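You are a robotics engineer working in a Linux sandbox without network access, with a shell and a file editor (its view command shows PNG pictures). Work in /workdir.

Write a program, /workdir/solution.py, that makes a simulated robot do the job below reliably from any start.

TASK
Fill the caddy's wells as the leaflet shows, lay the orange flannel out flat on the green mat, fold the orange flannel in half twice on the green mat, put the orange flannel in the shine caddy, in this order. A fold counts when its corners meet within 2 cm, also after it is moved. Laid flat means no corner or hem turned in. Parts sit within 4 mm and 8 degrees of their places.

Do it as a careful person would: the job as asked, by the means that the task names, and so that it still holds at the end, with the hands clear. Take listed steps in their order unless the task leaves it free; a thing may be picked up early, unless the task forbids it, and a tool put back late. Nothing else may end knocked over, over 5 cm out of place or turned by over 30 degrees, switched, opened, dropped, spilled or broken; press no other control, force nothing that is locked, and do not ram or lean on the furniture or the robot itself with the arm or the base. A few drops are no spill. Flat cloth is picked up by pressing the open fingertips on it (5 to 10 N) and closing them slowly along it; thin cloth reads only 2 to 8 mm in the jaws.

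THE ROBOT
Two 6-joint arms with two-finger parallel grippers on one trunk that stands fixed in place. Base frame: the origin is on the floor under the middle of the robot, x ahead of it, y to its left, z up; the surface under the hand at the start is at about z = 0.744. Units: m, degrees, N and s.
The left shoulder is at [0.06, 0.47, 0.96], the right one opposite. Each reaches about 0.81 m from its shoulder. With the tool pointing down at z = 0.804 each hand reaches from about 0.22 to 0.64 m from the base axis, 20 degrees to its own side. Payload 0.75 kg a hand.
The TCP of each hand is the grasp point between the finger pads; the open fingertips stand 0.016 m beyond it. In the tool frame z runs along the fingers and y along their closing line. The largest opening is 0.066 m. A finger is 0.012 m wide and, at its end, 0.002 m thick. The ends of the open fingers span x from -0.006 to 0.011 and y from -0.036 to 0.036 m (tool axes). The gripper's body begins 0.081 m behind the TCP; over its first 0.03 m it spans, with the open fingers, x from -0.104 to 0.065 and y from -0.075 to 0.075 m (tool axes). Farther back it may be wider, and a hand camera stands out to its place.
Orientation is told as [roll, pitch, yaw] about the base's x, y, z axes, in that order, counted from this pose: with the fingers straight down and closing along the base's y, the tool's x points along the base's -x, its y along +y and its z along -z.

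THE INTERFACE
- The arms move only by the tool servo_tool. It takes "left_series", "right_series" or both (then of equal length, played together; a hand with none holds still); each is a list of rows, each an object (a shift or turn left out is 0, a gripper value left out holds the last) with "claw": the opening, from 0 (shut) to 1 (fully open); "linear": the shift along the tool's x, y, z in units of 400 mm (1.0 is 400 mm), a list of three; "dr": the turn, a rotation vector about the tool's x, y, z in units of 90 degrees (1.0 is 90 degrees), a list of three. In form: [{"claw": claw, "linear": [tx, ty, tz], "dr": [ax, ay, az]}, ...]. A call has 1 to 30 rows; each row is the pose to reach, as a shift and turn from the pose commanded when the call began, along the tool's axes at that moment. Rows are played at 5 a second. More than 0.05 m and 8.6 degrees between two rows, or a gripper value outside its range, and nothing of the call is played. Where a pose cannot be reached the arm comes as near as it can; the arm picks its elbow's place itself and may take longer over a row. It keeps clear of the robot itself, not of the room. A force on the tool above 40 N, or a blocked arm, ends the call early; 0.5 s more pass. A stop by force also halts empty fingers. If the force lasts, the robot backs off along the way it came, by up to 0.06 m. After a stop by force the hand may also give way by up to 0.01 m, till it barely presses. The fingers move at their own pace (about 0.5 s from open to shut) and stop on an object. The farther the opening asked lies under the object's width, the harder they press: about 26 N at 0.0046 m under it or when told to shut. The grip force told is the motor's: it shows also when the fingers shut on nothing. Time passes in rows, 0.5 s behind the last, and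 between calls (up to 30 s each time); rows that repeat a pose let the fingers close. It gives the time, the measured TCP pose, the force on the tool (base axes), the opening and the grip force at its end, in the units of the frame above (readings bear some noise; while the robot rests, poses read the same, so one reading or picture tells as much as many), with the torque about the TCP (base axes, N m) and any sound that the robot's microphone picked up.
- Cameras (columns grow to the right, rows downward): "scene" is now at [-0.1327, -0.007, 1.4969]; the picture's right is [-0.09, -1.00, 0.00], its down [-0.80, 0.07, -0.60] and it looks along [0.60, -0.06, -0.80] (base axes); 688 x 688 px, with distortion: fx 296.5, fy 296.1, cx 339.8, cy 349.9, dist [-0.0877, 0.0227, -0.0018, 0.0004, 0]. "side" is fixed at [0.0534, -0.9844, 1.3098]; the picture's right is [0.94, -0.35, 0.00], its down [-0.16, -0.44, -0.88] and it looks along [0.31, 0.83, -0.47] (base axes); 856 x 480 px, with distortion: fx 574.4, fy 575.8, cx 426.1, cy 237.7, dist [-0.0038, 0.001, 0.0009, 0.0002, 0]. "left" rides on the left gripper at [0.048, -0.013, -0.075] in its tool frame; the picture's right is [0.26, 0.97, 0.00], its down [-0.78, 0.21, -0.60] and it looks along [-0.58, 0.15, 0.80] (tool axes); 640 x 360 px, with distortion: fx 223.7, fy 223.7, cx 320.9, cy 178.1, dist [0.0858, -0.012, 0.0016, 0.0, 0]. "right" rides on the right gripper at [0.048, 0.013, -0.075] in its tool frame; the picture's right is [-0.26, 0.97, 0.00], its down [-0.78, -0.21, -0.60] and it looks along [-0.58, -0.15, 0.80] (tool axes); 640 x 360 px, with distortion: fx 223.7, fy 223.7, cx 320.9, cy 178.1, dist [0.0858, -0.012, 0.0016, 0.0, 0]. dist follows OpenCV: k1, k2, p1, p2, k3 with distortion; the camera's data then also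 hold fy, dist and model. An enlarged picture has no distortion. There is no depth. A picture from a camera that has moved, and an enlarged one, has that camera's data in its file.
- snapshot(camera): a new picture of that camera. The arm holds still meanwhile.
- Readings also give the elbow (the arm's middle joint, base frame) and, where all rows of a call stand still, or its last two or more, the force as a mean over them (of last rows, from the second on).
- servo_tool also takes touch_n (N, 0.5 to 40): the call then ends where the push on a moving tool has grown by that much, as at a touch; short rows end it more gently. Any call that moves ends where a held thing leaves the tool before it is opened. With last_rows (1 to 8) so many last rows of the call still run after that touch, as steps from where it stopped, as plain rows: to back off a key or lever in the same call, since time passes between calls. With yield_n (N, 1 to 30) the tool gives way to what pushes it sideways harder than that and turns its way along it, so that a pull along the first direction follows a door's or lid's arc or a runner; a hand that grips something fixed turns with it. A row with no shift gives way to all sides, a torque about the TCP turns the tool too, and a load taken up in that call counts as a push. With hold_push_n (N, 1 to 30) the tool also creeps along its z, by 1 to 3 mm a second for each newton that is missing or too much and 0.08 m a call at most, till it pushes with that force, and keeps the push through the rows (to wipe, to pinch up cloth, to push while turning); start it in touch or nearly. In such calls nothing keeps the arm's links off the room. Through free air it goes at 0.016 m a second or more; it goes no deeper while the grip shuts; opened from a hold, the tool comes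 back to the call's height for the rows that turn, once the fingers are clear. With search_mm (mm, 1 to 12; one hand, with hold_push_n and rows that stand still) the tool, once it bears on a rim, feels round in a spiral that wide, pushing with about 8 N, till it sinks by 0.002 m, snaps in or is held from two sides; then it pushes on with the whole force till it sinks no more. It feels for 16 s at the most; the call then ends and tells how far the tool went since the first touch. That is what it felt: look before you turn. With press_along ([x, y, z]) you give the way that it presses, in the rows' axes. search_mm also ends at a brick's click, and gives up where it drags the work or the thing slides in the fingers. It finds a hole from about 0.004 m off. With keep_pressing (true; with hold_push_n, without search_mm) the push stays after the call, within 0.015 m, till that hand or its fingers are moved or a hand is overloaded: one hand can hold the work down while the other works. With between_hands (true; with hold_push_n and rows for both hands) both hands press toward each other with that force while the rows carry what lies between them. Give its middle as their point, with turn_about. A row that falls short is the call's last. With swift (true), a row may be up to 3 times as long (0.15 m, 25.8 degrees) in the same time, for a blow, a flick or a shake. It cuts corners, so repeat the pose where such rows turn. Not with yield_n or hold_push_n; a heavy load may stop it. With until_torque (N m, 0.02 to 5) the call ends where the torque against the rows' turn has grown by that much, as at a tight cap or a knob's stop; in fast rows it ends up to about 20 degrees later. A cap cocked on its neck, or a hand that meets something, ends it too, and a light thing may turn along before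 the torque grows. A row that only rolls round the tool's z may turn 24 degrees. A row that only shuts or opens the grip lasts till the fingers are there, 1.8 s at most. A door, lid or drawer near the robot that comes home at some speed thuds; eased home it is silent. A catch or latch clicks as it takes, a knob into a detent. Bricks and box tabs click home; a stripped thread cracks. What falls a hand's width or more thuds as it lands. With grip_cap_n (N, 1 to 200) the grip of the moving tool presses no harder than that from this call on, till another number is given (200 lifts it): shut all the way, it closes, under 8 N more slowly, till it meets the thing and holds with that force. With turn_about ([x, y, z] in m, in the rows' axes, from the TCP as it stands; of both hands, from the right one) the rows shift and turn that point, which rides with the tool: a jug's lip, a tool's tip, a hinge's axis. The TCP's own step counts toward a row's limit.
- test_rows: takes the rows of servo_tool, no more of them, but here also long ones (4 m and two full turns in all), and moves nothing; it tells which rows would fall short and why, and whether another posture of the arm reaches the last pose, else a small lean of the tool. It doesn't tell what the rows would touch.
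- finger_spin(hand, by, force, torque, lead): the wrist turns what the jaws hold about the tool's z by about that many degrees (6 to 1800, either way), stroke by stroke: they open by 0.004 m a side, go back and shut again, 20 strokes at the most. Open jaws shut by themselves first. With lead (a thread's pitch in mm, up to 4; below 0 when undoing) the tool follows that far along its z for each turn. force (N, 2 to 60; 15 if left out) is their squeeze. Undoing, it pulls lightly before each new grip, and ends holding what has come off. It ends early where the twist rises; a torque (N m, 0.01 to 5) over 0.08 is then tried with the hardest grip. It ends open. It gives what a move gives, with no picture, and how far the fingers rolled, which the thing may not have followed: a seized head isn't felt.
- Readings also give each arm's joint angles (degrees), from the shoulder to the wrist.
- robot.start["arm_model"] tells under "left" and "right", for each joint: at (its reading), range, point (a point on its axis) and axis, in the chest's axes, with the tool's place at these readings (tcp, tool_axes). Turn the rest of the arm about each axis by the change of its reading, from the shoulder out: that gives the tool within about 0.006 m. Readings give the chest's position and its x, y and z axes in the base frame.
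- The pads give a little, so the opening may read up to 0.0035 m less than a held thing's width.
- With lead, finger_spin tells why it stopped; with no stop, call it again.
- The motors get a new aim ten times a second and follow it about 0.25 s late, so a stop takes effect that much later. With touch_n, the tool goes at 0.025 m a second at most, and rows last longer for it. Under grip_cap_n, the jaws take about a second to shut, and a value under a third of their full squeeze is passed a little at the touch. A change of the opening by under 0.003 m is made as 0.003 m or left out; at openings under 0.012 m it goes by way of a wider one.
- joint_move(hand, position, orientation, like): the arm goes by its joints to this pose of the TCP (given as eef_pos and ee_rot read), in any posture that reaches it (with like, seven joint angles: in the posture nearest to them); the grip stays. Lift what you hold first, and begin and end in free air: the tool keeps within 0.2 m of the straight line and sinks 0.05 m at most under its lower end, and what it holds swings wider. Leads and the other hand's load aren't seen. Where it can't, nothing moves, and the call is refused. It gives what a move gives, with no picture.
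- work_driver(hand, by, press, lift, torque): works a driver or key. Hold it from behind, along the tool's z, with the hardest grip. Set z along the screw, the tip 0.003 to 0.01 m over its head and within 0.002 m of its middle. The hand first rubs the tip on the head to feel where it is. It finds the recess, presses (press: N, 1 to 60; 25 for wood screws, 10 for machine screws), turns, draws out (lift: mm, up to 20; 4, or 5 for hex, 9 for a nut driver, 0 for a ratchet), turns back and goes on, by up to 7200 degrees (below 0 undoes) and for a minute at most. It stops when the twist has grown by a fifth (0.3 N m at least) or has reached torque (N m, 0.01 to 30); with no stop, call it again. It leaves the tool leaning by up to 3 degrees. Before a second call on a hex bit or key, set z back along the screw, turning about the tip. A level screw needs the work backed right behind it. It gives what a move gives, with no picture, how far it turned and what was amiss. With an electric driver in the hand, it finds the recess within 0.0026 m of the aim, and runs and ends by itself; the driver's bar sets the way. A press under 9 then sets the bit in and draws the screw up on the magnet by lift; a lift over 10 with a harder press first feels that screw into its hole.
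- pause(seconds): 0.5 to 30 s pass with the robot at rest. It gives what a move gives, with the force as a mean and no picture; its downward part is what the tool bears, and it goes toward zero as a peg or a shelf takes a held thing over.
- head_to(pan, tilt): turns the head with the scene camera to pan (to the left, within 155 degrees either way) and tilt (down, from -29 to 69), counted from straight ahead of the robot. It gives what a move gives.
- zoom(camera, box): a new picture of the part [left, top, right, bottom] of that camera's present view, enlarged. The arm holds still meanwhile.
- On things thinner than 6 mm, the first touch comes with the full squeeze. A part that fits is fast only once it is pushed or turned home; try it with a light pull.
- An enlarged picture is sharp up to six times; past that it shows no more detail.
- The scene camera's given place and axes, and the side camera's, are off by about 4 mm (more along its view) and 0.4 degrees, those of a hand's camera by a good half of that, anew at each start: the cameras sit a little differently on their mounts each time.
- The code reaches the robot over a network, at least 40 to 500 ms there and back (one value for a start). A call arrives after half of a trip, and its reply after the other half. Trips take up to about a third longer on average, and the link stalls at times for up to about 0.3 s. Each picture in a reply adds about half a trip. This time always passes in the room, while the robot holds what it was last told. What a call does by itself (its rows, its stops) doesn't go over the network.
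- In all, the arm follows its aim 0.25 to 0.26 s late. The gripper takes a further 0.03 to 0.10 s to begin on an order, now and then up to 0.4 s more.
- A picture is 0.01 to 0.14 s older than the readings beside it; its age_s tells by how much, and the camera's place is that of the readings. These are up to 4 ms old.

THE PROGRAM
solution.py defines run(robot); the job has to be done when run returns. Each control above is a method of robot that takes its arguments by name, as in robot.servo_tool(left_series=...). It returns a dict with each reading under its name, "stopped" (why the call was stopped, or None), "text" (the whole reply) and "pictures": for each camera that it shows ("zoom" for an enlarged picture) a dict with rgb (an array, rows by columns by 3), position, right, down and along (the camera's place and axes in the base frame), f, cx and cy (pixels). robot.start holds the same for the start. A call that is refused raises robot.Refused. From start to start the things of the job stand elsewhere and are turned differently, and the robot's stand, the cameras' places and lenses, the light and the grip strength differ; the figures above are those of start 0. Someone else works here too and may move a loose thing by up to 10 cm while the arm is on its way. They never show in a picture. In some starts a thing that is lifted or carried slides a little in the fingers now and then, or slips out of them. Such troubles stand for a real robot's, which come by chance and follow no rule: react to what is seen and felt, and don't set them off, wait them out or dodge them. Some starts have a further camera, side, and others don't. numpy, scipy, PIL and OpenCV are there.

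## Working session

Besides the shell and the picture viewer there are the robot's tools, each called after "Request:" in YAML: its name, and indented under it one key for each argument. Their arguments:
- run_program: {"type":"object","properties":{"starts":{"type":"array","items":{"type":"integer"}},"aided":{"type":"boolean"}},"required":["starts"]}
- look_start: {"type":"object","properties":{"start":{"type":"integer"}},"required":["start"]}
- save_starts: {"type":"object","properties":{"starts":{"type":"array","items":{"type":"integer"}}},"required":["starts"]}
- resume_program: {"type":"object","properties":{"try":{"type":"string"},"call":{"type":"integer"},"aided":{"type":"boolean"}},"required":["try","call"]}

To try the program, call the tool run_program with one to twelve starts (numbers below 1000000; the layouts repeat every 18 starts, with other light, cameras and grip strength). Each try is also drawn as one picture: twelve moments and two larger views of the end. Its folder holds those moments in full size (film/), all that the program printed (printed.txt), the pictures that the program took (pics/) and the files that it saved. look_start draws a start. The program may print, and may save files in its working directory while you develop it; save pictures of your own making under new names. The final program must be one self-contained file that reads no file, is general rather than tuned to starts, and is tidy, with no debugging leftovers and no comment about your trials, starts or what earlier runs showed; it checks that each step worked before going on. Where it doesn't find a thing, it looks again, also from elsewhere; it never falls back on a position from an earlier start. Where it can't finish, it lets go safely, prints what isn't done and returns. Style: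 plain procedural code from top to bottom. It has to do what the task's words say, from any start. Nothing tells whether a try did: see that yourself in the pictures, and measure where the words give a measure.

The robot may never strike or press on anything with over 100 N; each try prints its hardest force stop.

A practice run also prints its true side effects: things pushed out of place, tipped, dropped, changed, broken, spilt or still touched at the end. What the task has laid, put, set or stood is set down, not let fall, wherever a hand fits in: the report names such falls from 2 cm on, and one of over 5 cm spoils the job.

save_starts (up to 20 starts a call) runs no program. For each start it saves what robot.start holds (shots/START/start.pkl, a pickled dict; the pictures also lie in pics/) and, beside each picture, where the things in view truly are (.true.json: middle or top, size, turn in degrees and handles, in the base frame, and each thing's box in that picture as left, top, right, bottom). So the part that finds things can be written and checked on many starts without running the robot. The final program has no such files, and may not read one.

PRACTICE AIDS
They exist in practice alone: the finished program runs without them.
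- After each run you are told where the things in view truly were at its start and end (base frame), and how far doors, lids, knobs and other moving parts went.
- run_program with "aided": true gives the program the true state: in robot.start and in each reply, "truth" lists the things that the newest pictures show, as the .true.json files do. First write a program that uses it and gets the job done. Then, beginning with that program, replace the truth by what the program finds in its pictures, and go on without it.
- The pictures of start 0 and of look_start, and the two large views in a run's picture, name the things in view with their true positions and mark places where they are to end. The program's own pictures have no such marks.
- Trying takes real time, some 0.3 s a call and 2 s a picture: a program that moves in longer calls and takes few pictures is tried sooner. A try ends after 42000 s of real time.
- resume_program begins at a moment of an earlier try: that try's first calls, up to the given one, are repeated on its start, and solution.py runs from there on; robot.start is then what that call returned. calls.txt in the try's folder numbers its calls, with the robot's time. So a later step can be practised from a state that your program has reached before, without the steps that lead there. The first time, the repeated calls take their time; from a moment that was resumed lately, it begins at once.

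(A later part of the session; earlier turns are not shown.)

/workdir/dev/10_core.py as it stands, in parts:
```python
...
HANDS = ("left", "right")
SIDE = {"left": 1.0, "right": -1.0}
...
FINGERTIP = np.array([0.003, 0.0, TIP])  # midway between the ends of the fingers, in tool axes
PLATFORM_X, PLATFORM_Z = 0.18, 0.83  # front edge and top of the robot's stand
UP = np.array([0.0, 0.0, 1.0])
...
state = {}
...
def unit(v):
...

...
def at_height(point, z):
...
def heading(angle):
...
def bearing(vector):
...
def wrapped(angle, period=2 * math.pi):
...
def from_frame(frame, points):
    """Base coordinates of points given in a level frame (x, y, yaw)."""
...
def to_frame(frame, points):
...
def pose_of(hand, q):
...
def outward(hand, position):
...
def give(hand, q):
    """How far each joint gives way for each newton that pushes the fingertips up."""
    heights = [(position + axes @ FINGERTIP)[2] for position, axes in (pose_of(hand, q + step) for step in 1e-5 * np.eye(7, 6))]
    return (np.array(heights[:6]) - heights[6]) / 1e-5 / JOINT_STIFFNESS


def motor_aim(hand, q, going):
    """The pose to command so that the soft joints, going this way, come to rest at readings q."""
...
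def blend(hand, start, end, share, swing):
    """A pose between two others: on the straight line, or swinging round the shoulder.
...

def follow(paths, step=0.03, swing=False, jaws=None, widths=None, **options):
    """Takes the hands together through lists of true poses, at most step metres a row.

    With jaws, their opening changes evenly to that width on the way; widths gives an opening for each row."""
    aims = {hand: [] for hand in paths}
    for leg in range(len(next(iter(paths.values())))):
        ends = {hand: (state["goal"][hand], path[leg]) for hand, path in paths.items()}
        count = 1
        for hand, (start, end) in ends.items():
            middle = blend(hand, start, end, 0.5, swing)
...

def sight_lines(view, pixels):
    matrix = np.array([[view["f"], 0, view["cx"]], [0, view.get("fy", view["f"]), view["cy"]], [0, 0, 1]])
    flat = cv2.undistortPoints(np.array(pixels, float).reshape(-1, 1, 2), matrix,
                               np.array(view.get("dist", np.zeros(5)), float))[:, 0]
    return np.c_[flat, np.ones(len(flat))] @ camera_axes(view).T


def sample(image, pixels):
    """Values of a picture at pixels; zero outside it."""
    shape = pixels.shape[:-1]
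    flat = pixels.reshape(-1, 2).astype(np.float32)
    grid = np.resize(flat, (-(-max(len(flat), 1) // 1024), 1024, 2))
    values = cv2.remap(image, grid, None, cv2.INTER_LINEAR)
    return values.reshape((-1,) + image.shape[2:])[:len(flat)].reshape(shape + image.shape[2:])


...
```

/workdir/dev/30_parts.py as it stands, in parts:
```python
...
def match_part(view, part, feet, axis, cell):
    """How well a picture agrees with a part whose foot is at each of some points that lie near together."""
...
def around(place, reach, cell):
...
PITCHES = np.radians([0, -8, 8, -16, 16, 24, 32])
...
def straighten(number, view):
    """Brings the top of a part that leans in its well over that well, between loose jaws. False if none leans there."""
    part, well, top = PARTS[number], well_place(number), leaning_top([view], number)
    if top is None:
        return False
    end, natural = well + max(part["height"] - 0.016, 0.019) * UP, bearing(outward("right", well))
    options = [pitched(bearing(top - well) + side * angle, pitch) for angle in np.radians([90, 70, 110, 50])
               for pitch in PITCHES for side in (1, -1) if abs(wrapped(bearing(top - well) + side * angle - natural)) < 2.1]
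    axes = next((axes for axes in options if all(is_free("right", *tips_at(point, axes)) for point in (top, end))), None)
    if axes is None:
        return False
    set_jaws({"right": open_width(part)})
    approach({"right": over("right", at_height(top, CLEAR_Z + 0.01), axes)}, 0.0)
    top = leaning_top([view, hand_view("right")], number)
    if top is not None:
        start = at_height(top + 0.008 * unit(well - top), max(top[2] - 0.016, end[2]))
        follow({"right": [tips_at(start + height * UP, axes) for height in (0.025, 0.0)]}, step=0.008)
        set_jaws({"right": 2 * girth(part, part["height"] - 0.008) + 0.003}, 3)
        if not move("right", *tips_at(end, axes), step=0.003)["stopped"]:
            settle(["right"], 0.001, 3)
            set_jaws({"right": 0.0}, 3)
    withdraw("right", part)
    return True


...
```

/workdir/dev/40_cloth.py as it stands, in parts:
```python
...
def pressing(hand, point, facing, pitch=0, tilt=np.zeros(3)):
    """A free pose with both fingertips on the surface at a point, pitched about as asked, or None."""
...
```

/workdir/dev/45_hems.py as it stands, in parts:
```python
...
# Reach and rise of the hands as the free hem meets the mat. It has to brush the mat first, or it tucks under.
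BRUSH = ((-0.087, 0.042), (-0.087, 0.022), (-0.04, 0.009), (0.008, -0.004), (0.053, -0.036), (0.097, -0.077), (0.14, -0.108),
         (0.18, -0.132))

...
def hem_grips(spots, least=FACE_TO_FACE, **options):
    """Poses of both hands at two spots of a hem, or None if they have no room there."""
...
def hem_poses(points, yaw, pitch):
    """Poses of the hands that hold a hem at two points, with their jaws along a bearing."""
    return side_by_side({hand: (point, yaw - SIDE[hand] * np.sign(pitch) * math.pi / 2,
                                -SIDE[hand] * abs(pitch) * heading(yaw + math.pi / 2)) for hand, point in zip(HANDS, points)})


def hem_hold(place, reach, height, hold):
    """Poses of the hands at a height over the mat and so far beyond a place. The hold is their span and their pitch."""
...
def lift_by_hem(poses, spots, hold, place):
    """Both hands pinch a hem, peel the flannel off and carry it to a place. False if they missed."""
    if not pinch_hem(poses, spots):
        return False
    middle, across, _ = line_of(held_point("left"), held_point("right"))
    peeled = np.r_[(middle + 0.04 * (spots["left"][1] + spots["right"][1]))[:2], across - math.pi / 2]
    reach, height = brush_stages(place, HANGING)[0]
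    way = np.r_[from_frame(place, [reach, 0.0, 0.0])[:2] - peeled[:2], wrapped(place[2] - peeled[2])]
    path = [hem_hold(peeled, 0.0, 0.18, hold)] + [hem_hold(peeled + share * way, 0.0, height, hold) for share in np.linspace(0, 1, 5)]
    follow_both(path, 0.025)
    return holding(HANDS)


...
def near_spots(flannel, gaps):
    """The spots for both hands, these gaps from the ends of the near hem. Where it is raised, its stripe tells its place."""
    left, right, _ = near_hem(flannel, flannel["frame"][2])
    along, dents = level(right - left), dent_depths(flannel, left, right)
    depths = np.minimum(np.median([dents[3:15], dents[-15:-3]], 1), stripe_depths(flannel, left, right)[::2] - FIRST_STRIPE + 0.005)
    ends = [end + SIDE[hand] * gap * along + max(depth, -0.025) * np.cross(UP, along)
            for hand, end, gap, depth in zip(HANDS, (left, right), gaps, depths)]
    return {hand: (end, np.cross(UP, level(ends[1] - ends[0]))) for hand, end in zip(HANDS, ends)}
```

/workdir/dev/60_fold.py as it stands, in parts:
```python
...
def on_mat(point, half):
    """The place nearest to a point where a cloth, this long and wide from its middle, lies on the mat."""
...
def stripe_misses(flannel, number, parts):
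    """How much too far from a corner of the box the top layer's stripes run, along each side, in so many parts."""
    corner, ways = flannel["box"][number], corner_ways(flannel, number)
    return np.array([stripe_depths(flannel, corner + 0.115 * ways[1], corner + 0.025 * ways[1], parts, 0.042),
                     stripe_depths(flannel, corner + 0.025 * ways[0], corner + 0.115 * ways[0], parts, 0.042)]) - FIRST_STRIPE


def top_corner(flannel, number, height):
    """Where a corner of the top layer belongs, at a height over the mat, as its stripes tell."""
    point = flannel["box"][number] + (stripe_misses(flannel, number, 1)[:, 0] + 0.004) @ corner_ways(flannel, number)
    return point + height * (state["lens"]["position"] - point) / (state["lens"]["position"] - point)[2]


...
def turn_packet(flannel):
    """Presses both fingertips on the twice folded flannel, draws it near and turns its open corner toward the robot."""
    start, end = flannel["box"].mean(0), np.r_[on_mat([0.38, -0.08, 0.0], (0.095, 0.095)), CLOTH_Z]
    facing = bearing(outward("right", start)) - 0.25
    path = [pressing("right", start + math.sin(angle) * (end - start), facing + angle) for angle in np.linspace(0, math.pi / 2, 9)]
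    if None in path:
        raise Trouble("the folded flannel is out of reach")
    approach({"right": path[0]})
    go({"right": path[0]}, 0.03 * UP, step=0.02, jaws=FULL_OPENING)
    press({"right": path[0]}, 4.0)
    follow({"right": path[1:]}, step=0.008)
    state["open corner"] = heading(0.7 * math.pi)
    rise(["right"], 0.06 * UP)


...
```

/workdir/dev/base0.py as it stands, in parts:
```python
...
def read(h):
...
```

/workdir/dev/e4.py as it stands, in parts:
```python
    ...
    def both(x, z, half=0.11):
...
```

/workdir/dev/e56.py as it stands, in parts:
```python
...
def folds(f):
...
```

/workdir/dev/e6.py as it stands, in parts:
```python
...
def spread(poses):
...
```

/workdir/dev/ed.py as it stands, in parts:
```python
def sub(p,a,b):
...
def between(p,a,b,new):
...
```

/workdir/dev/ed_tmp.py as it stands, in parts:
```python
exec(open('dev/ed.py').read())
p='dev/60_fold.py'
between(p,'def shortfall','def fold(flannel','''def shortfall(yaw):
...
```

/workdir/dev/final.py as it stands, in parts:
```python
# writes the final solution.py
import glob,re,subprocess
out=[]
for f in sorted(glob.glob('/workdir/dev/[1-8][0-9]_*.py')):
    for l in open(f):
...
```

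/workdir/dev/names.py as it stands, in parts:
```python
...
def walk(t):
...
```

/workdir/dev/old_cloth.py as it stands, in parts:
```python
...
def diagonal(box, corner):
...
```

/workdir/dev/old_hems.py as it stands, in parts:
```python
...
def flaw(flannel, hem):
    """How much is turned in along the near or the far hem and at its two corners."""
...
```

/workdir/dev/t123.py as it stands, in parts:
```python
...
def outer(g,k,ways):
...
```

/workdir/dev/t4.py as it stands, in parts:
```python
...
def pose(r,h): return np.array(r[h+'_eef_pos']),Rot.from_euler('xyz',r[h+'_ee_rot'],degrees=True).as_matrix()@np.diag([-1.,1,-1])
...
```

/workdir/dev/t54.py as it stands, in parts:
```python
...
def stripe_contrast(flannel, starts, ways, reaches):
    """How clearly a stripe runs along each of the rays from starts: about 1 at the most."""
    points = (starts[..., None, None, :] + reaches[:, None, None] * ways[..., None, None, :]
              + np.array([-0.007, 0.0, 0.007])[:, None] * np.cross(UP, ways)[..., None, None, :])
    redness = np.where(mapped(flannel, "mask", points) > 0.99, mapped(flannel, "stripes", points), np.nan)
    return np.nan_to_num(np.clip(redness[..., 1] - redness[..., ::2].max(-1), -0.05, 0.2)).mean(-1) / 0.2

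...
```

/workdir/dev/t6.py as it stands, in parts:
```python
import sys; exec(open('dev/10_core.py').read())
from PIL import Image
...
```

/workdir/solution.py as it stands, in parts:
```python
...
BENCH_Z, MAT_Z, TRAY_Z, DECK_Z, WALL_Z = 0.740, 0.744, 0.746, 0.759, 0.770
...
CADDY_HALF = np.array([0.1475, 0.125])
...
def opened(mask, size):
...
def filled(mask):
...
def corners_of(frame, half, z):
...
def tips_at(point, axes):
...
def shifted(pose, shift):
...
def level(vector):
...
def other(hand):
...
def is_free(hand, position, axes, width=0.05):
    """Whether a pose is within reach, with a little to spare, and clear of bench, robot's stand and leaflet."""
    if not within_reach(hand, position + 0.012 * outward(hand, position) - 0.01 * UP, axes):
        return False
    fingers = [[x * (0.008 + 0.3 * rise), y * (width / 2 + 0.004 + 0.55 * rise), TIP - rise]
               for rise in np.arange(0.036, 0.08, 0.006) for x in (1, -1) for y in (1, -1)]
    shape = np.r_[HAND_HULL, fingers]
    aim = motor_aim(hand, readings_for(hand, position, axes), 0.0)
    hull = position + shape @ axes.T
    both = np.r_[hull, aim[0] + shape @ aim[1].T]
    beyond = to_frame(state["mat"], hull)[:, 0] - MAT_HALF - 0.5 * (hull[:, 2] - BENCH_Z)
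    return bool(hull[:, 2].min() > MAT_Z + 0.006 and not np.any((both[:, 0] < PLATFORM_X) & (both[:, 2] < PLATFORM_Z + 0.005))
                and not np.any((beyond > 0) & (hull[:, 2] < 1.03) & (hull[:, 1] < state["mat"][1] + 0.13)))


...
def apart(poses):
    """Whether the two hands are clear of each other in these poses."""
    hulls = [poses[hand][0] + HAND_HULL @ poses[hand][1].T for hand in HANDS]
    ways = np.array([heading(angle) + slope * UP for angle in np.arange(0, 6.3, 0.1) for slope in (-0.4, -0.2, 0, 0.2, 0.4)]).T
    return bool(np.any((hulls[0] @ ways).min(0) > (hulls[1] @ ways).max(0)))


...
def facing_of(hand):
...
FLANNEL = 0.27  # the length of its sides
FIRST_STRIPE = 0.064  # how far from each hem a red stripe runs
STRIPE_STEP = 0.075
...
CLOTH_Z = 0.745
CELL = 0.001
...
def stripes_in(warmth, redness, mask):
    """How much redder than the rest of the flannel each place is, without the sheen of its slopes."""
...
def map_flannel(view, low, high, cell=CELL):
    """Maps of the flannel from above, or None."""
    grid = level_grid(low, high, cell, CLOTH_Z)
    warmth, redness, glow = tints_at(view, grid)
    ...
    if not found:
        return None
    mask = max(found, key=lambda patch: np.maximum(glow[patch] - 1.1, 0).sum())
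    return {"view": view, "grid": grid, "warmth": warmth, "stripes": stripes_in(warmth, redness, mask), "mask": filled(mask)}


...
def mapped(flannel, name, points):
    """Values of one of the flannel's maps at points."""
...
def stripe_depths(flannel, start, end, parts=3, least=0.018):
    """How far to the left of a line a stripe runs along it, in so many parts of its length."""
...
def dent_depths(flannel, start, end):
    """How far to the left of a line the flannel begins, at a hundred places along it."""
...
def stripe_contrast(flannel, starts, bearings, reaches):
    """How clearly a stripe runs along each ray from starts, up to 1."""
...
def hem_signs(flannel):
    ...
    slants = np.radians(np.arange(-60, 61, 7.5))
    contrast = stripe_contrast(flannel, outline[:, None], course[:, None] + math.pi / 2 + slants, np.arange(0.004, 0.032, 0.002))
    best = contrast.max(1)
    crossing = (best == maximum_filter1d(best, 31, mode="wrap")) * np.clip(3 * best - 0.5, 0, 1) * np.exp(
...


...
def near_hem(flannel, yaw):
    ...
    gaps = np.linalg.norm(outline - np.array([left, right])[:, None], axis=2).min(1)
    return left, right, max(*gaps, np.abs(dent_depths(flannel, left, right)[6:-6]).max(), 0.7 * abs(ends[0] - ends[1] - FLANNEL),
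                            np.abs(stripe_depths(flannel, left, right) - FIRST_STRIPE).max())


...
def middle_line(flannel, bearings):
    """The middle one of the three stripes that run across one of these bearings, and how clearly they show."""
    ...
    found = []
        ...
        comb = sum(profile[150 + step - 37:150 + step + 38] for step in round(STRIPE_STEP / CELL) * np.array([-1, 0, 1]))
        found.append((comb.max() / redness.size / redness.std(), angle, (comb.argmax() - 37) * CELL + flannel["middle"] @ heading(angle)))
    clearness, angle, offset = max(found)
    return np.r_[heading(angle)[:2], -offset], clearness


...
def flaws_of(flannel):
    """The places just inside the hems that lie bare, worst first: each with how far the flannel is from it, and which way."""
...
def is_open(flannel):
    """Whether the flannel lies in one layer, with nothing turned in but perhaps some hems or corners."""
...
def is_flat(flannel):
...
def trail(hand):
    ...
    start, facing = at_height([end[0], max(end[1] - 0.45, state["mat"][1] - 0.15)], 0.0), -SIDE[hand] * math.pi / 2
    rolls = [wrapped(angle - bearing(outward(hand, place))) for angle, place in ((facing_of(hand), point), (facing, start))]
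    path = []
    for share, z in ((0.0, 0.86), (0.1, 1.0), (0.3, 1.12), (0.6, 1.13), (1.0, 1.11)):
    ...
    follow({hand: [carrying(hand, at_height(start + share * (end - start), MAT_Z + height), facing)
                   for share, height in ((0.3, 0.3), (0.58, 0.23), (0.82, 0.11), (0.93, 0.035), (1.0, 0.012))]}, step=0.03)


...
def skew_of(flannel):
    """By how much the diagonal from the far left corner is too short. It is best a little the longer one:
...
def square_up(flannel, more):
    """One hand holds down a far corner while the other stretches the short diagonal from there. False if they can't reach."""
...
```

```bash
cd /workdir && cat > /tmp/p.py <<'EOF'
import glob
exec(open('dev/ed.py').read())
L=['']+open('solution.py').read().split('\n')
N={
192:'''    heights = [(position + axes @ FINGERTIP)[2]
               for position, axes in (pose_of(hand, q + step) for step in 1e-5 * np.eye(7, 6))]''',
600:'''    good = (ahead & (np.minimum(before, after) > 0) & (peak >= np.maximum(before, after))
            & usable[:, len(offsets) // 2 - 4])''',
617:'''        like_mat = ((np.ptp(tint, axis=-1) < 0.14) & (tint[..., 0] - tint[..., 1] < 0.075)
                    & (np.abs(tint.mean(-1)) < 0.5))''',
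878:'''    return bool(hull[:, 2].min() > MAT_Z + 0.006
                and not np.any((both[:, 0] < PLATFORM_X) & (both[:, 2] < PLATFORM_Z + 0.005))''',
906:'''    ways = np.array([heading(angle) + slope * UP
                     for angle in np.arange(0, 6.3, 0.1) for slope in (-0.4, -0.2, 0, 0.2, 0.4)]).T''',
911:'''    """Poses of both hands, each for a point, a facing and a tilt. They lean outward till they clear each other."""''',
1085:'''    rows = ((0.27, 0.45, 1.05), (0.46, 0.45, 1.05), (0.35, 0.55, 2.2))  # each with its x, its first y and a facing
    for x, y, angle in [(x, middle + y, angle) for x, first, angle in rows''',
1135:'''    """The foot of an upright part in the fingers, in tool axes, with any slide or shift that the picture shows."""''',
1183:'''    under_top = around(at_height(top, DECK_Z), 0.016, 0.002)
    on_deck = np.mean([match_part(view, part, under_top, UP, 0.002) for view in views], 0)''',
1392:'''               for pitch in PITCHES for side in (1, -1)
               if abs(wrapped(bearing(top - well) + side * angle - natural)) < 2.1]''',
1393:'''    axes = next((axes for axes in options if all(is_free("right", *tips_at(tips, axes)) for tips in (top, end))), None)''',
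1492:'''    """The warmth, redness and glow seen at points. The flannel's warmth is over 1, and less on its folds."""''',
1509:'''    in_caddy = to_frame(state["caddy"], grid)[..., :2]
    over_caddy = np.all(np.abs(in_caddy - [0.008, -0.008]) < CADDY_HALF + 0.012 + cell, -1)''',
1516:'''    return {"view": view, "grid": grid, "warmth": warmth, "stripes": stripes_in(warmth, redness, mask),
            "mask": filled(mask)}''',
1537:'''    """How far each value stands out over those seven cells to both sides of it, in rows cut short by as much."""''',
1545:'''    lines = (start + np.linspace(0.04, 0.96, 60)[:, None, None] * (end - start)
             + depths[:, None] * np.cross(UP, unit(end - start)))''',
1566:'''    points = (starts[..., None, None, :] + reaches[:, None, None] * ways
              + np.c_[[-0.007, 0.0, 0.007]] * np.cross(UP, ways))''',
1575:'''    contrast = stripe_contrast(flannel, outline[:, None], course[:, None] + math.pi / 2 + slants,
                               np.arange(0.004, 0.032, 0.002))''',
1582:'''    rim = mapped(flannel, "warmth", outline + 0.003 * inward) - np.percentile(flannel["warmth"][flannel["mask"]], 60)
    return crossing, np.clip(2 * beside, 0, 1), rim''',
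1627:'''    return left, right, max(*gaps, np.abs(dent_depths(flannel, left, right)[6:-6]).max(),
                            0.7 * abs(ends[0] - ends[1] - FLANNEL),''',
1656:'''        sums = np.bincount(bins, redness, 301)
        profile = gaussian_filter1d(sums, 1.5) - gaussian_filter1d(sums, 8)''',
1657:'''        comb = sum(profile[113 + step:188 + step] for step in round(STRIPE_STEP / CELL) * np.array([-1, 0, 1]))''',
1658:'''        found.append((comb.max() / redness.size / redness.std(), angle,
                      (comb.argmax() - 37) * CELL + flannel["middle"] @ heading(angle)))''',
1664:'''    """Where the stripes put the corners of a nearly open flannel, in the order of its box; and how clearly."""''',
1665:'''    bearings = [flannel["frame"][2] + np.radians(about + np.arange(-20, 20, 0.5)) for about in (0, 90)]
    lines, clearness = zip(*(middle_line(flannel, fan) for fan in bearings))''',
1672:'''    """The places just inside the hems that lie bare, worst first: each with how far the flannel is, and which way."""''',
1682:'''            beyond = (place + 0.01 * level(offsets[distances.argmin()] + 0.001 * level(place - square.mean(0)))
                      - flannel["outline"])''',
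1750:'''        last = motor_aim(hand, q, state["going"][hand])
        aims[hand] = [blend(hand, first, last, share, False) for share in (0.25, 0.5, 0.75, 1.0)]''',
1755:'''    """Brings the pressing jaws slowly to a width while each hand moves by its shift. At last they shut at once."""''',
1762:'''        paths = {hand: [shifted(starts[hand], shift * share) for share in shares] for hand, shift in shifts.items()}
        if not follow(paths,''',
1840:'''BRUSH = ((-0.087, 0.042), (-0.087, 0.022), (-0.04, 0.009), (0.008, -0.004), (0.053, -0.036), (0.097, -0.077),
         (0.14, -0.108),''',
1856:'''    """A pose with the jaws across a hem, their middle so deep inside a spot, or None. Rolled, the outer finger bears.''',
1895:'''                                -SIDE[hand] * abs(pitch) * heading(yaw + math.pi / 2))
                         for hand, point in zip(HANDS, points)})''',
1900:'''    points = from_frame(place, [[reach, SIDE[hand] * hold[0] / 2, MAT_Z + height] for hand in HANDS])
    return hem_poses(points, place[2], hold[1])''',
1927:'''    path = [hem_hold(peeled, 0.0, 0.18, hold)]
    path += [hem_hold(peeled + share * way, 0.0, height, hold) for share in np.linspace(0, 1, 5)]''',
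1978:'''    """The spots for both hands, these gaps from the ends of the near hem. Where it is raised, its stripe tells."""''',
1981:'''    depths = np.minimum(np.median([dents[3:15], dents[-15:-3]], 1),
                        stripe_depths(flannel, left, right)[::2] - FIRST_STRIPE + 0.005)''',
1993:'''    """One finger of each hand holds the cloth while the other strokes it outward, till the jaws are open at a pose."""''',
2021:'''    """One hand comes down on a raised hem, pinches a low ridge there and opens it, so that the hem stays down."""''',
2055:'''    place = from_frame(state["mat"], np.clip(wanted, (-0.038, -0.038, 0.0), (0.042, 0.038, 0.0)))
    return np.r_[place[:2], state["mat"][2]]''',
2071:'''    return (flannel["area"] > 0.82 * FLANNEL ** 2 and flannel["clearness"] > 0.0078
            and all(flaw[0] < 0.07 for flaw in flaws))''',
2075:'''    return (is_open(flannel) and flannel["area"] > 0.98 * FLANNEL ** 2
            and all(flaw[0] < 0.005 for flaw in flaws_of(flannel)))''',
2083:'''    """Whether the open flannel lies at its place, or so near it that both hands reach its far and its near hem."""''',
2094:'''    rolls = [wrapped(angle - bearing(outward(hand, place)))
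             for angle, place in ((facing_of(hand), point), (facing, start))]''',
2101:'''                   for share, height in ((0.3, 0.3), (0.58, 0.23), (0.82, 0.11), (0.93, 0.035), (1.0, 0.012))]},
           step=0.03)''',
2116:'''    """One hand lifts the flannel by its top layer, far from its middle and rather this way, and trails it out."""''',
2152:'''    """How wide a strip of a nearly open flannel is turned in along the side at a hem's start, and at its end."""''',
2160:'''    """Both hands lift the flannel by the ends of a hem and lay it down away from the robot. False if they can't."""''',
2178:'''    """Turns the flannel over by a likely hem, or draws a much likelier one within reach. False if neither works."""''',
2211:'''    """One hand holds a far corner down while the other stretches the short diagonal. False if they can't reach."""''',
2219:'''    """Puts the open flannel in its place, strokes out what is turned in on top, irons the far hem and pulls it square.''',
2231:'''            is_skew = is_flat(flannel) and abs(skew_of(flannel)) > 0.008
            if not (is_skew and stretches < 4 and square_up(flannel, 0.004 * stretches)):''',
2256:'''# The way of the hands over the fold: reach beyond it and height, as shares of the cloth between it and the jaws.''',
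2263:'''    """An enlarged view of the bench between two reaches beyond a frame, and that region's low and high corner."""''',
2264:'''    middle = from_frame(start, [(near + far) / 2, 0.0, 0.0])
    region = corners_of(np.r_[middle[:2], start[2]], ((far - near) / 2, width / 2), CLOTH_Z)''',
2276:'''    aside = on_mat(flannel["middle"], flannel["sides"][1:3] / 2)[1]
    start = np.array([min(0.275, state["mat"][0] - 0.087), aside, state["mat"][2]])''',
2285:'''    That is square to the stripe. The doubled flannel is folded along its length, so that its open corners meet."""''',
2290:'''    bearings = [start[2] + np.radians(about + np.arange(-12, 12, 0.25)) for about in (0, 90)]
    across, along = (middle_line(flannel, fan)[0] for fan in bearings)''',
2303:'''    """Poses of the hands on their way over the fold to two ends. With a peel, they go higher and roll the fold on."""''',
2305:'''    ahead = heading(yaw)
    return [hem_poses(ends + np.outer(lengths, (reach - 1) * ahead + height * UP) + more * (ahead + UP), yaw, pitch)''',
2316:'''    bare = opened(~is_cloth, 5) & (reaches > 0.004)[:, None] | (reaches > 0.055)[:, None]
    edge = np.median(reaches[bare.argmax(0)])''',
2362:'''    grips = (hem_grips(spots, pitch, roll=3.5 * doubled, depth=depth) for depth in np.arange(0.01, 0.026, 0.003))
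    poses = next(filter(None, grips), None)''',
2412:'''    """The spot at a top corner's end of the hem that lies across the side to the next corner (way 1) or last (-1)."""''',
2447:'''    path = [pressing("right", start + math.sin(angle) * (end - start), facing + angle)
            for angle in np.linspace(0, math.pi / 2, 9)]''',
2478:'''    """A fine grid so far along both sides from a corner of the box, and how steeply the shade changes along each."""''',
2485:'''    """How far apart the layers' corners show at a corner of the box. The top layer is the innermost smooth patch."""''',
2504:'''    """Whether the top layer's stripes put its corner over the outermost one, and all show within this spread."""''',
2542:'''    """The right hand pinches the closed corner, which keeps the layers together, and draws it into the tray."""''',
}
F={f:open(f).read() for f in glob.glob('dev/[1-8][0-9]_*.py')}
for n,new in N.items():
    hits=[f for f in F if L[n]+'\n' in F[f]]; assert len(hits)==1,n
    F[hits[0]]=F[hits[0]].replace(L[n]+'\n',new+'\n')
for f,s in F.items(): open(f,'w').write(s)
between('dev/60_fold.py','    return np.array([stripe_depths(flannel, corner + 0.115','def top_corner','''    lines = corner + np.array([[0.115 * ways[1], 0.025 * ways[1]], [0.025 * ways[0], 0.115 * ways[0]]])
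    return np.array([stripe_depths(flannel, start, end, parts, 0.042) for start, end in lines]) - FIRST_STRIPE


''')
sub('dev/40_cloth.py','follow(paths,\n                      widths','follow(paths, widths')
sub('dev/45_hems.py','(0.14, -0.108),\n         ','(0.14, -0.108), ')
sub('dev/30_parts.py','in rows\n                        for y','in rows for y')
between('dev/10_core.py','def sight_lines(','def sample(','')
EOF
python3 /tmp/p.py; python3 dev/final.py; awk 'length>120{print NR": "$0}' solution.py; grep -n "near_hem(" dev/[1-8]*.py | cut -c1-140; cat > dev/unused.py <<'E'
import ast,re
src=open('/workdir/solution.py').read(); t=ast.parse(src)
for f in t.body:
    if isinstance(f,ast.FunctionDef):
        st={n.id for n in ast.walk(f) if isinstance(n,ast.Name) and isinstance(n.ctx,ast.Store)}|{a.arg for a in f.args.args}
        ld={n.id for n in ast.walk(f) if isinstance(n,ast.Name) and isinstance(n.ctx,ast.Load)}
        if st-ld-{'_'}: print(f.name,st-ld-{'_'})
keys=set(re.findall(r'(?:flannel|state)\["([^"]+)"\]',src))
print([k for k in keys if src.count('"%s"'%k)<2 and k+'=' not in src])
E
python3 dev/unused.py; grep -n "#" solution.py | grep -v "# -----" | cut -d'#' -f2- | cut -c1-110 | sed -n 1,60p
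```

```text
UNDEFINED []
unused ['run']
2680 lines; 0 long
dev/35_flannel.py:145:def near_hem(flannel, yaw):
dev/45_hems.py:125:        left, right, flaw = near_hem(flannel, place[2])
dev/45_hems.py:158:    left, right, _ = near_hem(flannel, flannel["frame"][2])
park {'axes'}
find_caddy {'attempt'}
look_at_flannel {'attempt'}
lay_flat {'count'}
['dents']
 the fingertips beyond the TCP
 rad of command lost to friction
 rad of sag per unit of gravity load
 N m for each rad
 midway between the ends of the fingers, in tool axes
 front edge and top of the robot's stand
 What the program knows: the robot, its last readings, its calibration and the places of things.
 where the deck with the wells meets the tray, along the caddy
 the part of the bench that is searched
 Points that enclose a finger, in tool axes, with y counted outward from its gripping face.
 Poses from which each hand's camera sees the mat and the caddy: x and y from the mat's middle, z, facing, lea
 The outline of each open fingertip as the right hand's camera sees it, in the plane of the tips (tool x and y
 Expected sizes of: joint offsets, give under load, backlash, shift of the arm's foot, of the tool, of the cam
 and turn of the camera.
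 Points that enclose the gripper's body, the housing on its front and the camera on its back, in tool axes.
 Colours as weights of log red, green and blue, and the range of their sum, taken relative to the bench.
 The parts in the order of the leaflet and of the wells, in metres from their feet. "profile" gives heights an
 "rims" the heights of sharp edges, "top" the colour on top and "bands" that of the side at some heights. "gri
 height of the fingertips on a standing part. A fallen one is taken at its "waist", and its axis slopes by "dr
 each with its x, its first y and a facing
 over the tallest part
 the fingertips must stay out of the well
 the length of its sides
 how far from each hem a red stripe runs
 a hem that shows less amiss than this has nothing turned in
 among the corners of its box
 overexposed
 how much of a hem is gathered into the jaws
 how far from its ends both hands pinch a hem
 how far the flannel hangs down from them
 the pitch of the hands. Back to back, they come much nearer to each other
 Reach and rise of the hands as the free hem meets the mat. It has to brush the mat first, or it tucks under.
 the inner finger bears, and the outer one ends on the spot
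 The way of the hands over the fold: reach beyond it and height, as shares of the cloth between it and the jaw
 how much higher and further they go with two layers
 there the picture ends
 in the caddy's frame
 The way of the closed corner over the tray's left wall: left of the tray's middle, height over its floor, and
 The steps of folding, each with the test of its outcome.
 the margin kept under the allowed 2 cm shrinks as attempts run out
```

```bash
cd /workdir && python3 dev/unused.py; wc -l solution.py dev/[0-9]*.py; cat dev/final.py
```

```text
park {'axes'}
find_caddy {'attempt'}
look_at_flannel {'attempt'}
lay_flat {'count'}
['dents']
  2679 solution.py
   448 dev/10_core.py
   370 dev/20_survey.py
   137 dev/25_hands.py
   540 dev/30_parts.py
   254 dev/35_flannel.py
   115 dev/40_cloth.py
   164 dev/45_hems.py
    68 dev/47_iron.py
   216 dev/50_flatten.py
   294 dev/60_fold.py
    36 dev/70_stow.py
    89 dev/80_job.py
  5410 total
# writes the final solution.py
import glob,re,subprocess
out=[]
for f in sorted(glob.glob('/workdir/dev/[1-8][0-9]_*.py')):
    for l in open(f):
        if re.match(r'\s*(log\(|show\(|mark\(|peek\(|VIEWS\[|cloth\(|state\["why"\])',l): continue
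        l=re.sub(r'\bseen\("look.*?\)\[0\]','look_at_flannel()',l).replace('def work(robot)','def run(robot)')
        out.append(l)
s=re.sub(r'\n{4,}','\n\n\n',''.join(out)).rstrip()+'\n'
open('/workdir/solution.py','w').write(s)
print(len(out),'lines;',sum(len(l)>121 for l in out),'long')
subprocess.run('cd /workdir; python3 -m py_compile solution.py; python3 dev/names.py x',shell=True)
```

```bash
cd /workdir && cat dev/80_job.py
```

```text
# ---------------------------------------------------------------- the job

TASKS = ("fill the caddy's wells", "lay the flannel flat on the mat", "fold it twice", "put it in the caddy")
# The steps of folding, each with the test of its outcome.
FOLDING = ((first_fold, is_doubled), (stroke_strip, is_doubled), (crimp_strip, hems_meet), (turn_strip, is_lengthwise),
           (second_fold, is_quartered), (stroke_packet, is_quartered), (turn_packet, is_quartered),
           (crimp_packet, corners_meet))
ATTEMPTS = 9


def get_ready():
    """Finds the mat and the caddy, and measures how the hands differ from their readings."""
    park(HANDS)
    survey()
    for hand in HANDS:
        calibrate(hand)
        park([hand])
    state["ready"] = True


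def carry_out(steps, flannel, as_before):
    """Takes steps in turn and repeats one that left the flannel as it was. Gives the flannel's map."""
    for step, as_wanted in steps:
        for tries_left in (2, 1, 0):
            step(flannel)
            release()
            flannel = seen("look " + step.__name__)[0]
            if as_wanted(flannel):
                break
            log("NOT", as_wanted.__name__)
            if not (tries_left and as_before(flannel)):
                raise Trouble("the flannel's corners do not meet")
        as_before = as_wanted
    return flannel


def fold_and_put_away():
    """Lays the flannel flat, folds it twice and puts it in the caddy. Spoilt folds are shaken out first."""
    if state["done"] > 1:
        hang_out(look_at_flannel(), state["open corner"])
        release()
    state["done"] = 1
    flannel = lay_flat()
    state["done"], state["open corner"] = 2, heading(math.pi / 4)
    flannel = carry_out(FOLDING, flannel, is_flat)
    state["done"] = 3
    carry_out([(stow, is_stowed)], flannel, corners_meet)
    state["done"] = 4


def do_the_rest():
    """Does what is not done yet, and makes sure at the end that the wells are still filled."""
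    if not state["ready"]:
        get_ready()
    if state["done"] == 0:
        fill_wells()
    if state["done"] < len(TASKS):
        fold_and_put_away()
    fill_wells()


def let_go_safely():
    """Sets down a part or lays down the flannel, if a hand holds it, and clears the hands away."""
    for hand in HANDS:
        if opening(hand) > 0.015 and state["readings"][hand + "_finger_force"] > 10:
            for _ in range(2):
                play({hand: [state["aim"][hand]] * 25}, **push_down([hand], 3.0))
                take_stock(hand)
            withdraw(hand, PARTS[0])
    release()


def work(robot):
    begin(robot)
    state.update(ready=False, done=0, filled=[])
    for attempt in range(ATTEMPTS):
        state["leeway"] = 0.0005 * attempt  # the margin kept under the allowed 2 cm shrinks as attempts run out
        try:
            do_the_rest()
            return
        except Exception as trouble:
            print("A step failed:", trouble)
            log("FAILED", trouble if isinstance(trouble, Trouble) else __import__("traceback").format_exc())
            with contextlib.suppress(Trouble, robot.Refused):
                let_go_safely()
    undone = TASKS[:len(state["filled"]) < len(PARTS)] + TASKS[max(state["done"], 1):]
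    print("Not done:", "; ".join(undone) or "the last look at the wells")
```

```bash
cd /workdir && grep -n "def park" -A22 dev/*.py | grep -v old_ | head -50; grep -n "for attempt" dev/[1-8]*.py; grep -n "count" dev/50_flatten.py; grep -n "dents" dev/[1-8]*.py dev/dbg.py
```

```text
dev/10_core.py:339:def park(hands):
dev/10_core.py-340-    """Lifts the hands and swings them aside, out of the scene camera's view of the bench."""
dev/10_core.py-341-    paths = {}
dev/10_core.py-342-    for hand in hands:
dev/10_core.py-343-        position, axes = state["goal"][hand]
dev/10_core.py-344-        state["trim"][hand] = np.zeros(6)
dev/10_core.py-345-        out = outward(hand, position)
dev/10_core.py-346-        span = min((position - SHOULDER[hand]) @ out, 0.4)
dev/10_core.py-347-        facing = math.radians(35) * SIDE[hand]
dev/10_core.py-348-        rest = at_height(SHOULDER[hand] + 0.27 * heading(facing), 1.06)
dev/10_core.py-349-        if np.linalg.norm(position - rest) > 0.08:
dev/10_core.py-350-            paths[hand] = [(at_height(SHOULDER[hand] + span * out, 1.0), tool_axes(bearing(out))),
dev/10_core.py-351-                           (rest, tool_axes(facing))]
dev/10_core.py-352-    if paths:
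dev/10_core.py-353-        follow(paths, step=0.04, swing=True)
dev/10_core.py-354-    for hand in sorted(state["astray"] & set(hands)):
dev/10_core.py-355-        reset_aim(hand)
dev/10_core.py-356-
dev/10_core.py-357-
dev/10_core.py-358-# ---------------------------------------------------------------- cameras
dev/10_core.py-359-
dev/10_core.py-360-def camera_axes(view):
dev/10_core.py-361-    return np.array([view["right"], view["down"], view["along"]]).T
dev/20_survey.py:212:    for attempt in range(3):
dev/20_survey.py:262:    for attempt in range(3):
dev/20_survey.py:357:    for attempt in range(3):
dev/35_flannel.py:243:    for attempt in range(3):
dev/80_job.py:78:    for attempt in range(ATTEMPTS):
206:    for count in range(16):
207:        flannel = smooth_out(seen("look round%d" % count)[0])
dev/35_flannel.py:234:    flannel["dents"] = np.array([dent_depths(flannel, box[k], box[(k + 1) % 4]) for k in range(4)])
dev/45_hems.py:159:    along, dents = level(right - left), dent_depths(flannel, left, right)
dev/45_hems.py:160:    depths = np.minimum(np.median([dents[3:15], dents[-15:-3]], 1),
```

```bash
cd /workdir && sed -n 208,222p dev/20_survey.py; echo ...; sed -n 258,272p dev/20_survey.py; echo ...; sed -n 353,370p dev/20_survey.py; echo ...; sed -n 215,254p dev/35_flannel.py; echo ...; sed -n 200,216p dev/50_flatten.py; grep -n '"dents"' dev/*.py | grep -v old_ | head
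```

```text
def survey():
    """Finds the mat and the caddy, and from their shapes the errors of the scene camera's given place."""
    for attempt in range(3):
        view = scene_view()
        mat = spot_mat(view)
        caddy = None if mat is None else spot_caddy(view, mat)
        if caddy is not None:
            break
        command("head_to", pan=(-12.0, 12.0, 0.0)[attempt], tilt=55.0)
    else:
        raise Trouble("the mat or the caddy was not found")
    views = [scene_zoom(corners_of(mat, (MAT_HALF + 0.03, MAT_HALF + 0.03), MAT_Z)),
             scene_zoom(corners_of(caddy, CADDY_HALF + 0.03, DECK_Z))]
...


def find_caddy(wells):
    """Finds the caddy anew, given the numbers of its empty wells, and gives an enlarged picture of it."""
    for attempt in range(3):
        wide = scene_view()
        state["bench"], rough = bench_seen(wide), spot_caddy(wide, state["mat"])
        if rough is not None:
            view = scene_zoom(corners_of(rough, CADDY_HALF + 0.03, DECK_Z + 0.01))
            found = fit_caddy(view, rough, wells)
            if found is not None:
                state["caddy"] = found
                return view
    raise Trouble("the caddy was not found")

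...

def calibrate(hand):
    """Shows the mat and the caddy to a hand's camera from several poses and learns where the hand truly is."""
    views = []
    for attempt in range(3):
        for number, (x, y, z, facing, lean) in enumerate(LOOKOUTS[hand]):
            position, axes = lookout(hand, x, y, z + 0.02 * attempt, facing + 7 * attempt, lean)
            if number == 0:
                move(hand, at_height(position, 1.0), axes, step=0.045, swing=True)
            move(hand, position, axes, step=0.04, swing=True)
            views.append(hand_view(hand))
        errors, misses = fit_arm(views)
        if np.sum(np.abs(misses) < 1.5) > max(0.7 * len(misses), 45 * len(views)):
            state["errors"][hand] = errors
            state["goal"][hand] = hand_pose(hand)
            return
    raise Trouble(f"the {hand} hand's camera did not see the mat well enough")

...
        if mapped(flannel, "mask", place) < 0.5:
            beyond = (place + 0.01 * level(offsets[distances.argmin()] + 0.001 * level(place - square.mean(0)))
                      - flannel["outline"])
            reaches = np.linalg.norm(beyond, axis=1)
            flaws.append((distances.min(), place, level(beyond[reaches < reaches.min() + 0.004].mean(0))))
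    return sorted(flaws, key=lambda flaw: -flaw[0])


def frame_of(corners):
    return np.r_[corners.mean(0)[:2], bearing(corners[0] + corners[3] - corners[1] - corners[2])]


def describe(flannel):
    flannel["outline"] = outline_of(flannel)
    flannel["middle"] = flannel["grid"][flannel["mask"]].mean(0)
    flannel["area"] = flannel["mask"].sum() * CELL ** 2
    flannel["box"] = box = fit_box(flannel["outline"])
    flannel["sides"] = np.linalg.norm(box - np.roll(box, 1, 0), axis=1)
    flannel["gaps"] = np.linalg.norm(flannel["outline"] - box[:, None], axis=2).min(1)
    flannel["dents"] = np.array([dent_depths(flannel, box[k], box[(k + 1) % 4]) for k in range(4)])
    flannel["tucks"] = FIRST_STRIPE - np.array([stripe_depths(flannel, box[k], box[(k + 1) % 4]) for k in range(4)])
    flannel["frame"] = frame_of(box)
    flannel["square"], flannel["clearness"] = fit_square(flannel)
    return flannel


def look_at_flannel():
    """Finds the flannel in a wide view and maps it from an enlarged one. The hands must be out of the way."""
    for attempt in range(3):
        view = scene_view()
        state["bench"] = bench_seen(view)
        rough = map_flannel(view, BENCH_LOW, BENCH_HIGH, 0.003)
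        if rough is not None:
            points = rough["grid"][rough["mask"]]
            low, high = points.min(0) - 0.025, points.max(0) + 0.025
            flannel = map_flannel(scene_zoom(corners_of(np.r_[(low + high)[:2] / 2, 0], (high - low) / 2, CLOTH_Z)),
                                  low, high)
            if flannel is not None:
                return describe(flannel)
    raise Trouble("the flannel was not found")
...
    return flannel


def lay_flat():
    """Works on the flannel until it lies flat on the mat, and gives its map."""
    best, idle = 0.0, 0
    for count in range(16):
        flannel = smooth_out(seen("look round%d" % count)[0])
        if is_flat(flannel) and overhang(flannel["square"]) < 0.01:
            return flannel
        idle = 0 if flannel["area"] > min(1.05 * best, 0.8 * FLANNEL ** 2) else idle + 1
        best = max(best, flannel["area"])
        if idle == 4 or not open_out(flannel):
            best = 0.0
            hang_out(flannel)
        release()
    raise Trouble("the flannel would not lie flat")
dev/35_flannel.py:234:    flannel["dents"] = np.array([dent_depths(flannel, box[k], box[(k + 1) % 4]) for k in range(4)])
```

```bash
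cd /workdir && sed -n 358,448p dev/10_core.py; sed -n 205,258p dev/20_survey.py
```

```text
# ---------------------------------------------------------------- cameras

def camera_axes(view):
    return np.array([view["right"], view["down"], view["along"]]).T


def placed(view, position, axes):
    return dict(view, position=position, right=axes[:, 0], down=axes[:, 1], along=axes[:, 2])


def project(view, points):
    local = (np.asarray(points, float) - view["position"]) @ camera_axes(view)
    depth = np.maximum(local[..., 2], 1e-3)
    x, y = np.clip(local[..., 0] / depth, -2, 2), np.clip(local[..., 1] / depth, -2, 2)
    k1, k2, p1, p2, k3 = view.get("dist", np.zeros(5))
    r2 = x * x + y * y
    scale = 1 + r2 * (k1 + r2 * (k2 + r2 * k3))
    u = x * scale + 2 * p1 * x * y + p2 * (r2 + 2 * x * x)
    v = y * scale + p1 * (r2 + 2 * y * y) + 2 * p2 * x * y
    return np.stack([view["f"] * u + view["cx"], view.get("fy", view["f"]) * v + view["cy"]], -1)


def sample(image, pixels):
    """Values of a picture at pixels; zero outside it."""
    shape = pixels.shape[:-1]
    flat = pixels.reshape(-1, 2).astype(np.float32)
    grid = np.resize(flat, (-(-max(len(flat), 1) // 1024), 1024, 2))
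    values = cv2.remap(image, grid, None, cv2.INTER_LINEAR)
    return values.reshape((-1,) + image.shape[2:])[:len(flat)].reshape(shape + image.shape[2:])


def level_grid(low, high, cell, z):
    xs, ys = np.meshgrid(np.arange(low[0], high[0], cell), np.arange(low[1], high[1], cell), indexing="ij")
    return np.stack([xs, ys, np.full_like(xs, z)], -1)


def corrected_scene(view, errors):
    return placed(view, view["position"] + errors[:3], turn(errors[3:6]) @ camera_axes(view))


def scene_view():
    view = command("snapshot", camera="scene")["pictures"]["scene"]
    state["lens"] = view
    return corrected_scene(view, state["scene errors"])


def scene_zoom(points):
    """An enlarged picture from the scene camera that holds these points."""
    pixels = project(corrected_scene(state["lens"], state["scene errors"]), points)
    size = np.array(state["lens"]["rgb"].shape[1::-1], float)
    half = min(max(np.ptp(pixels, axis=0).max() / 2, size[0] / 12), size.min() / 2)
    middle = np.clip((pixels.min(0) + pixels.max(0)) / 2, half, size - half)
    view = command("zoom", camera="scene", box=np.r_[middle - half, middle + half].tolist())["pictures"]["zoom"]
    return corrected_scene(view, state["scene errors"])


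def corrected_hand(view, errors):
    position, axes = true_pose(view["hand"], view["joints"], errors)
    mount, mount_axes = state["mount"][view["hand"]]
    mount, mount_axes = mount + errors[24:27], turn(errors[27:30]) @ mount_axes
    return dict(placed(view, position + axes @ mount, axes @ mount_axes), mount=(mount, mount_axes),
                tool=(position, axes))


def in_tool_frame(view):
    return placed(view, *view["mount"])


def hand_view(hand, box=None):
    """A picture from a hand's camera, or an enlarged part of it."""
    if box is None:
        view = command("snapshot", camera=hand)["pictures"][hand]
    else:
        view = command("zoom", camera=hand, box=[float(v) for v in box])["pictures"]["zoom"]
    mount, mount_axes = state["mount"][hand]
    axes = Rotation.from_matrix(camera_axes(view) @ mount_axes.T).as_matrix()
    view = dict(view, hand=hand, opening=opening(hand), joints=joints_of(hand, view["position"] - axes @ mount, axes))
    return corrected_hand(view, state["errors"][hand])


def begin(robot):
    state.update(robot=robot, readings=robot.start, lens=robot.start["pictures"]["scene"], goal={}, going={}, aim={},
                 mount={}, errors={hand: np.zeros(30) for hand in HANDS}, trim={hand: np.zeros(6) for hand in HANDS})
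    state["scene errors"], state["push"], state["astray"] = np.zeros(6), {hand: 0.0 for hand in HANDS}, set()
    for hand in HANDS:
        view, (position, axes) = robot.start["pictures"][hand], read_pose(hand)
        state["mount"][hand] = (axes.T @ (view["position"] - position),
                                Rotation.from_matrix(axes.T @ camera_axes(view)).as_matrix())
        take_stock(hand)
        reset_aim(hand)


def corners_of(frame, half, z):
    return from_frame(frame, [[a * half[0], b * half[1], z] for a, b in ((1, 1), (-1, 1), (-1, -1), (1, -1))])


def survey():
    """Finds the mat and the caddy, and from their shapes the errors of the scene camera's given place."""
    for attempt in range(3):
        view = scene_view()
        mat = spot_mat(view)
        caddy = None if mat is None else spot_caddy(view, mat)
        if caddy is not None:
            break
        command("head_to", pan=(-12.0, 12.0, 0.0)[attempt], tilt=55.0)
    else:
        raise Trouble("the mat or the caddy was not found")
    views = [scene_zoom(corners_of(mat, (MAT_HALF + 0.03, MAT_HALF + 0.03), MAT_Z)),
             scene_zoom(corners_of(caddy, CADDY_HALF + 0.03, DECK_Z))]
    fit_survey(views, mat, caddy)


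def fit_survey(views, mat, caddy):
    spread = np.r_[[0.005] * 3, [0.007] * 3]
    guess = np.r_[np.zeros(6), mat, caddy]
    for reach in (22, 10, 5, 4):
        marks = []
        for view in views:
            seen, free = corrected_scene(view, guess[:6]), free_of_fingers(view)
            marks.append((view, mat_edges(seen, guess[6:9], reach, free),
                          caddy_edges(seen, guess[9:], reach, free, range(4) if reach < 20 else ())))

        def misses(x):
            return np.concatenate([edge_misses(corrected_scene(view, x[:6]), from_frame(frame, points), pixels, normals)
                                   for view, *both in marks
                                   for frame, (points, pixels, normals) in zip((x[6:9], x[9:]), both)]
                                  + [3 * x[:6] / spread])

        fit = least_squares(misses, guess, loss="soft_l1", f_scale=max(0.7, reach / 8), x_scale=0.005)
        guess = fit.x
    state["scene errors"], state["mat"], state["caddy"] = guess[:6], guess[6:9], guess[9:]
    return fit.fun[:-6]


def fit_caddy(view, frame, wells):
    """The frame of the caddy that fits its edges in a picture, or None."""
    for reach in (22, 10, 5, 4):
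        points, pixels, normals = caddy_edges(view, frame, reach, free_of_fingers(view), wells if reach < 20 else ())
        if len(points) < 15:
            return None
        fit = least_squares(lambda x: edge_misses(view, from_frame(x, points), pixels, normals), frame, loss="soft_l1",
                            f_scale=max(0.7, reach / 8), x_scale=0.005)
        frame = fit.x
    return frame if np.sum(np.abs(fit.fun) < 1.5) > 30 else None
```

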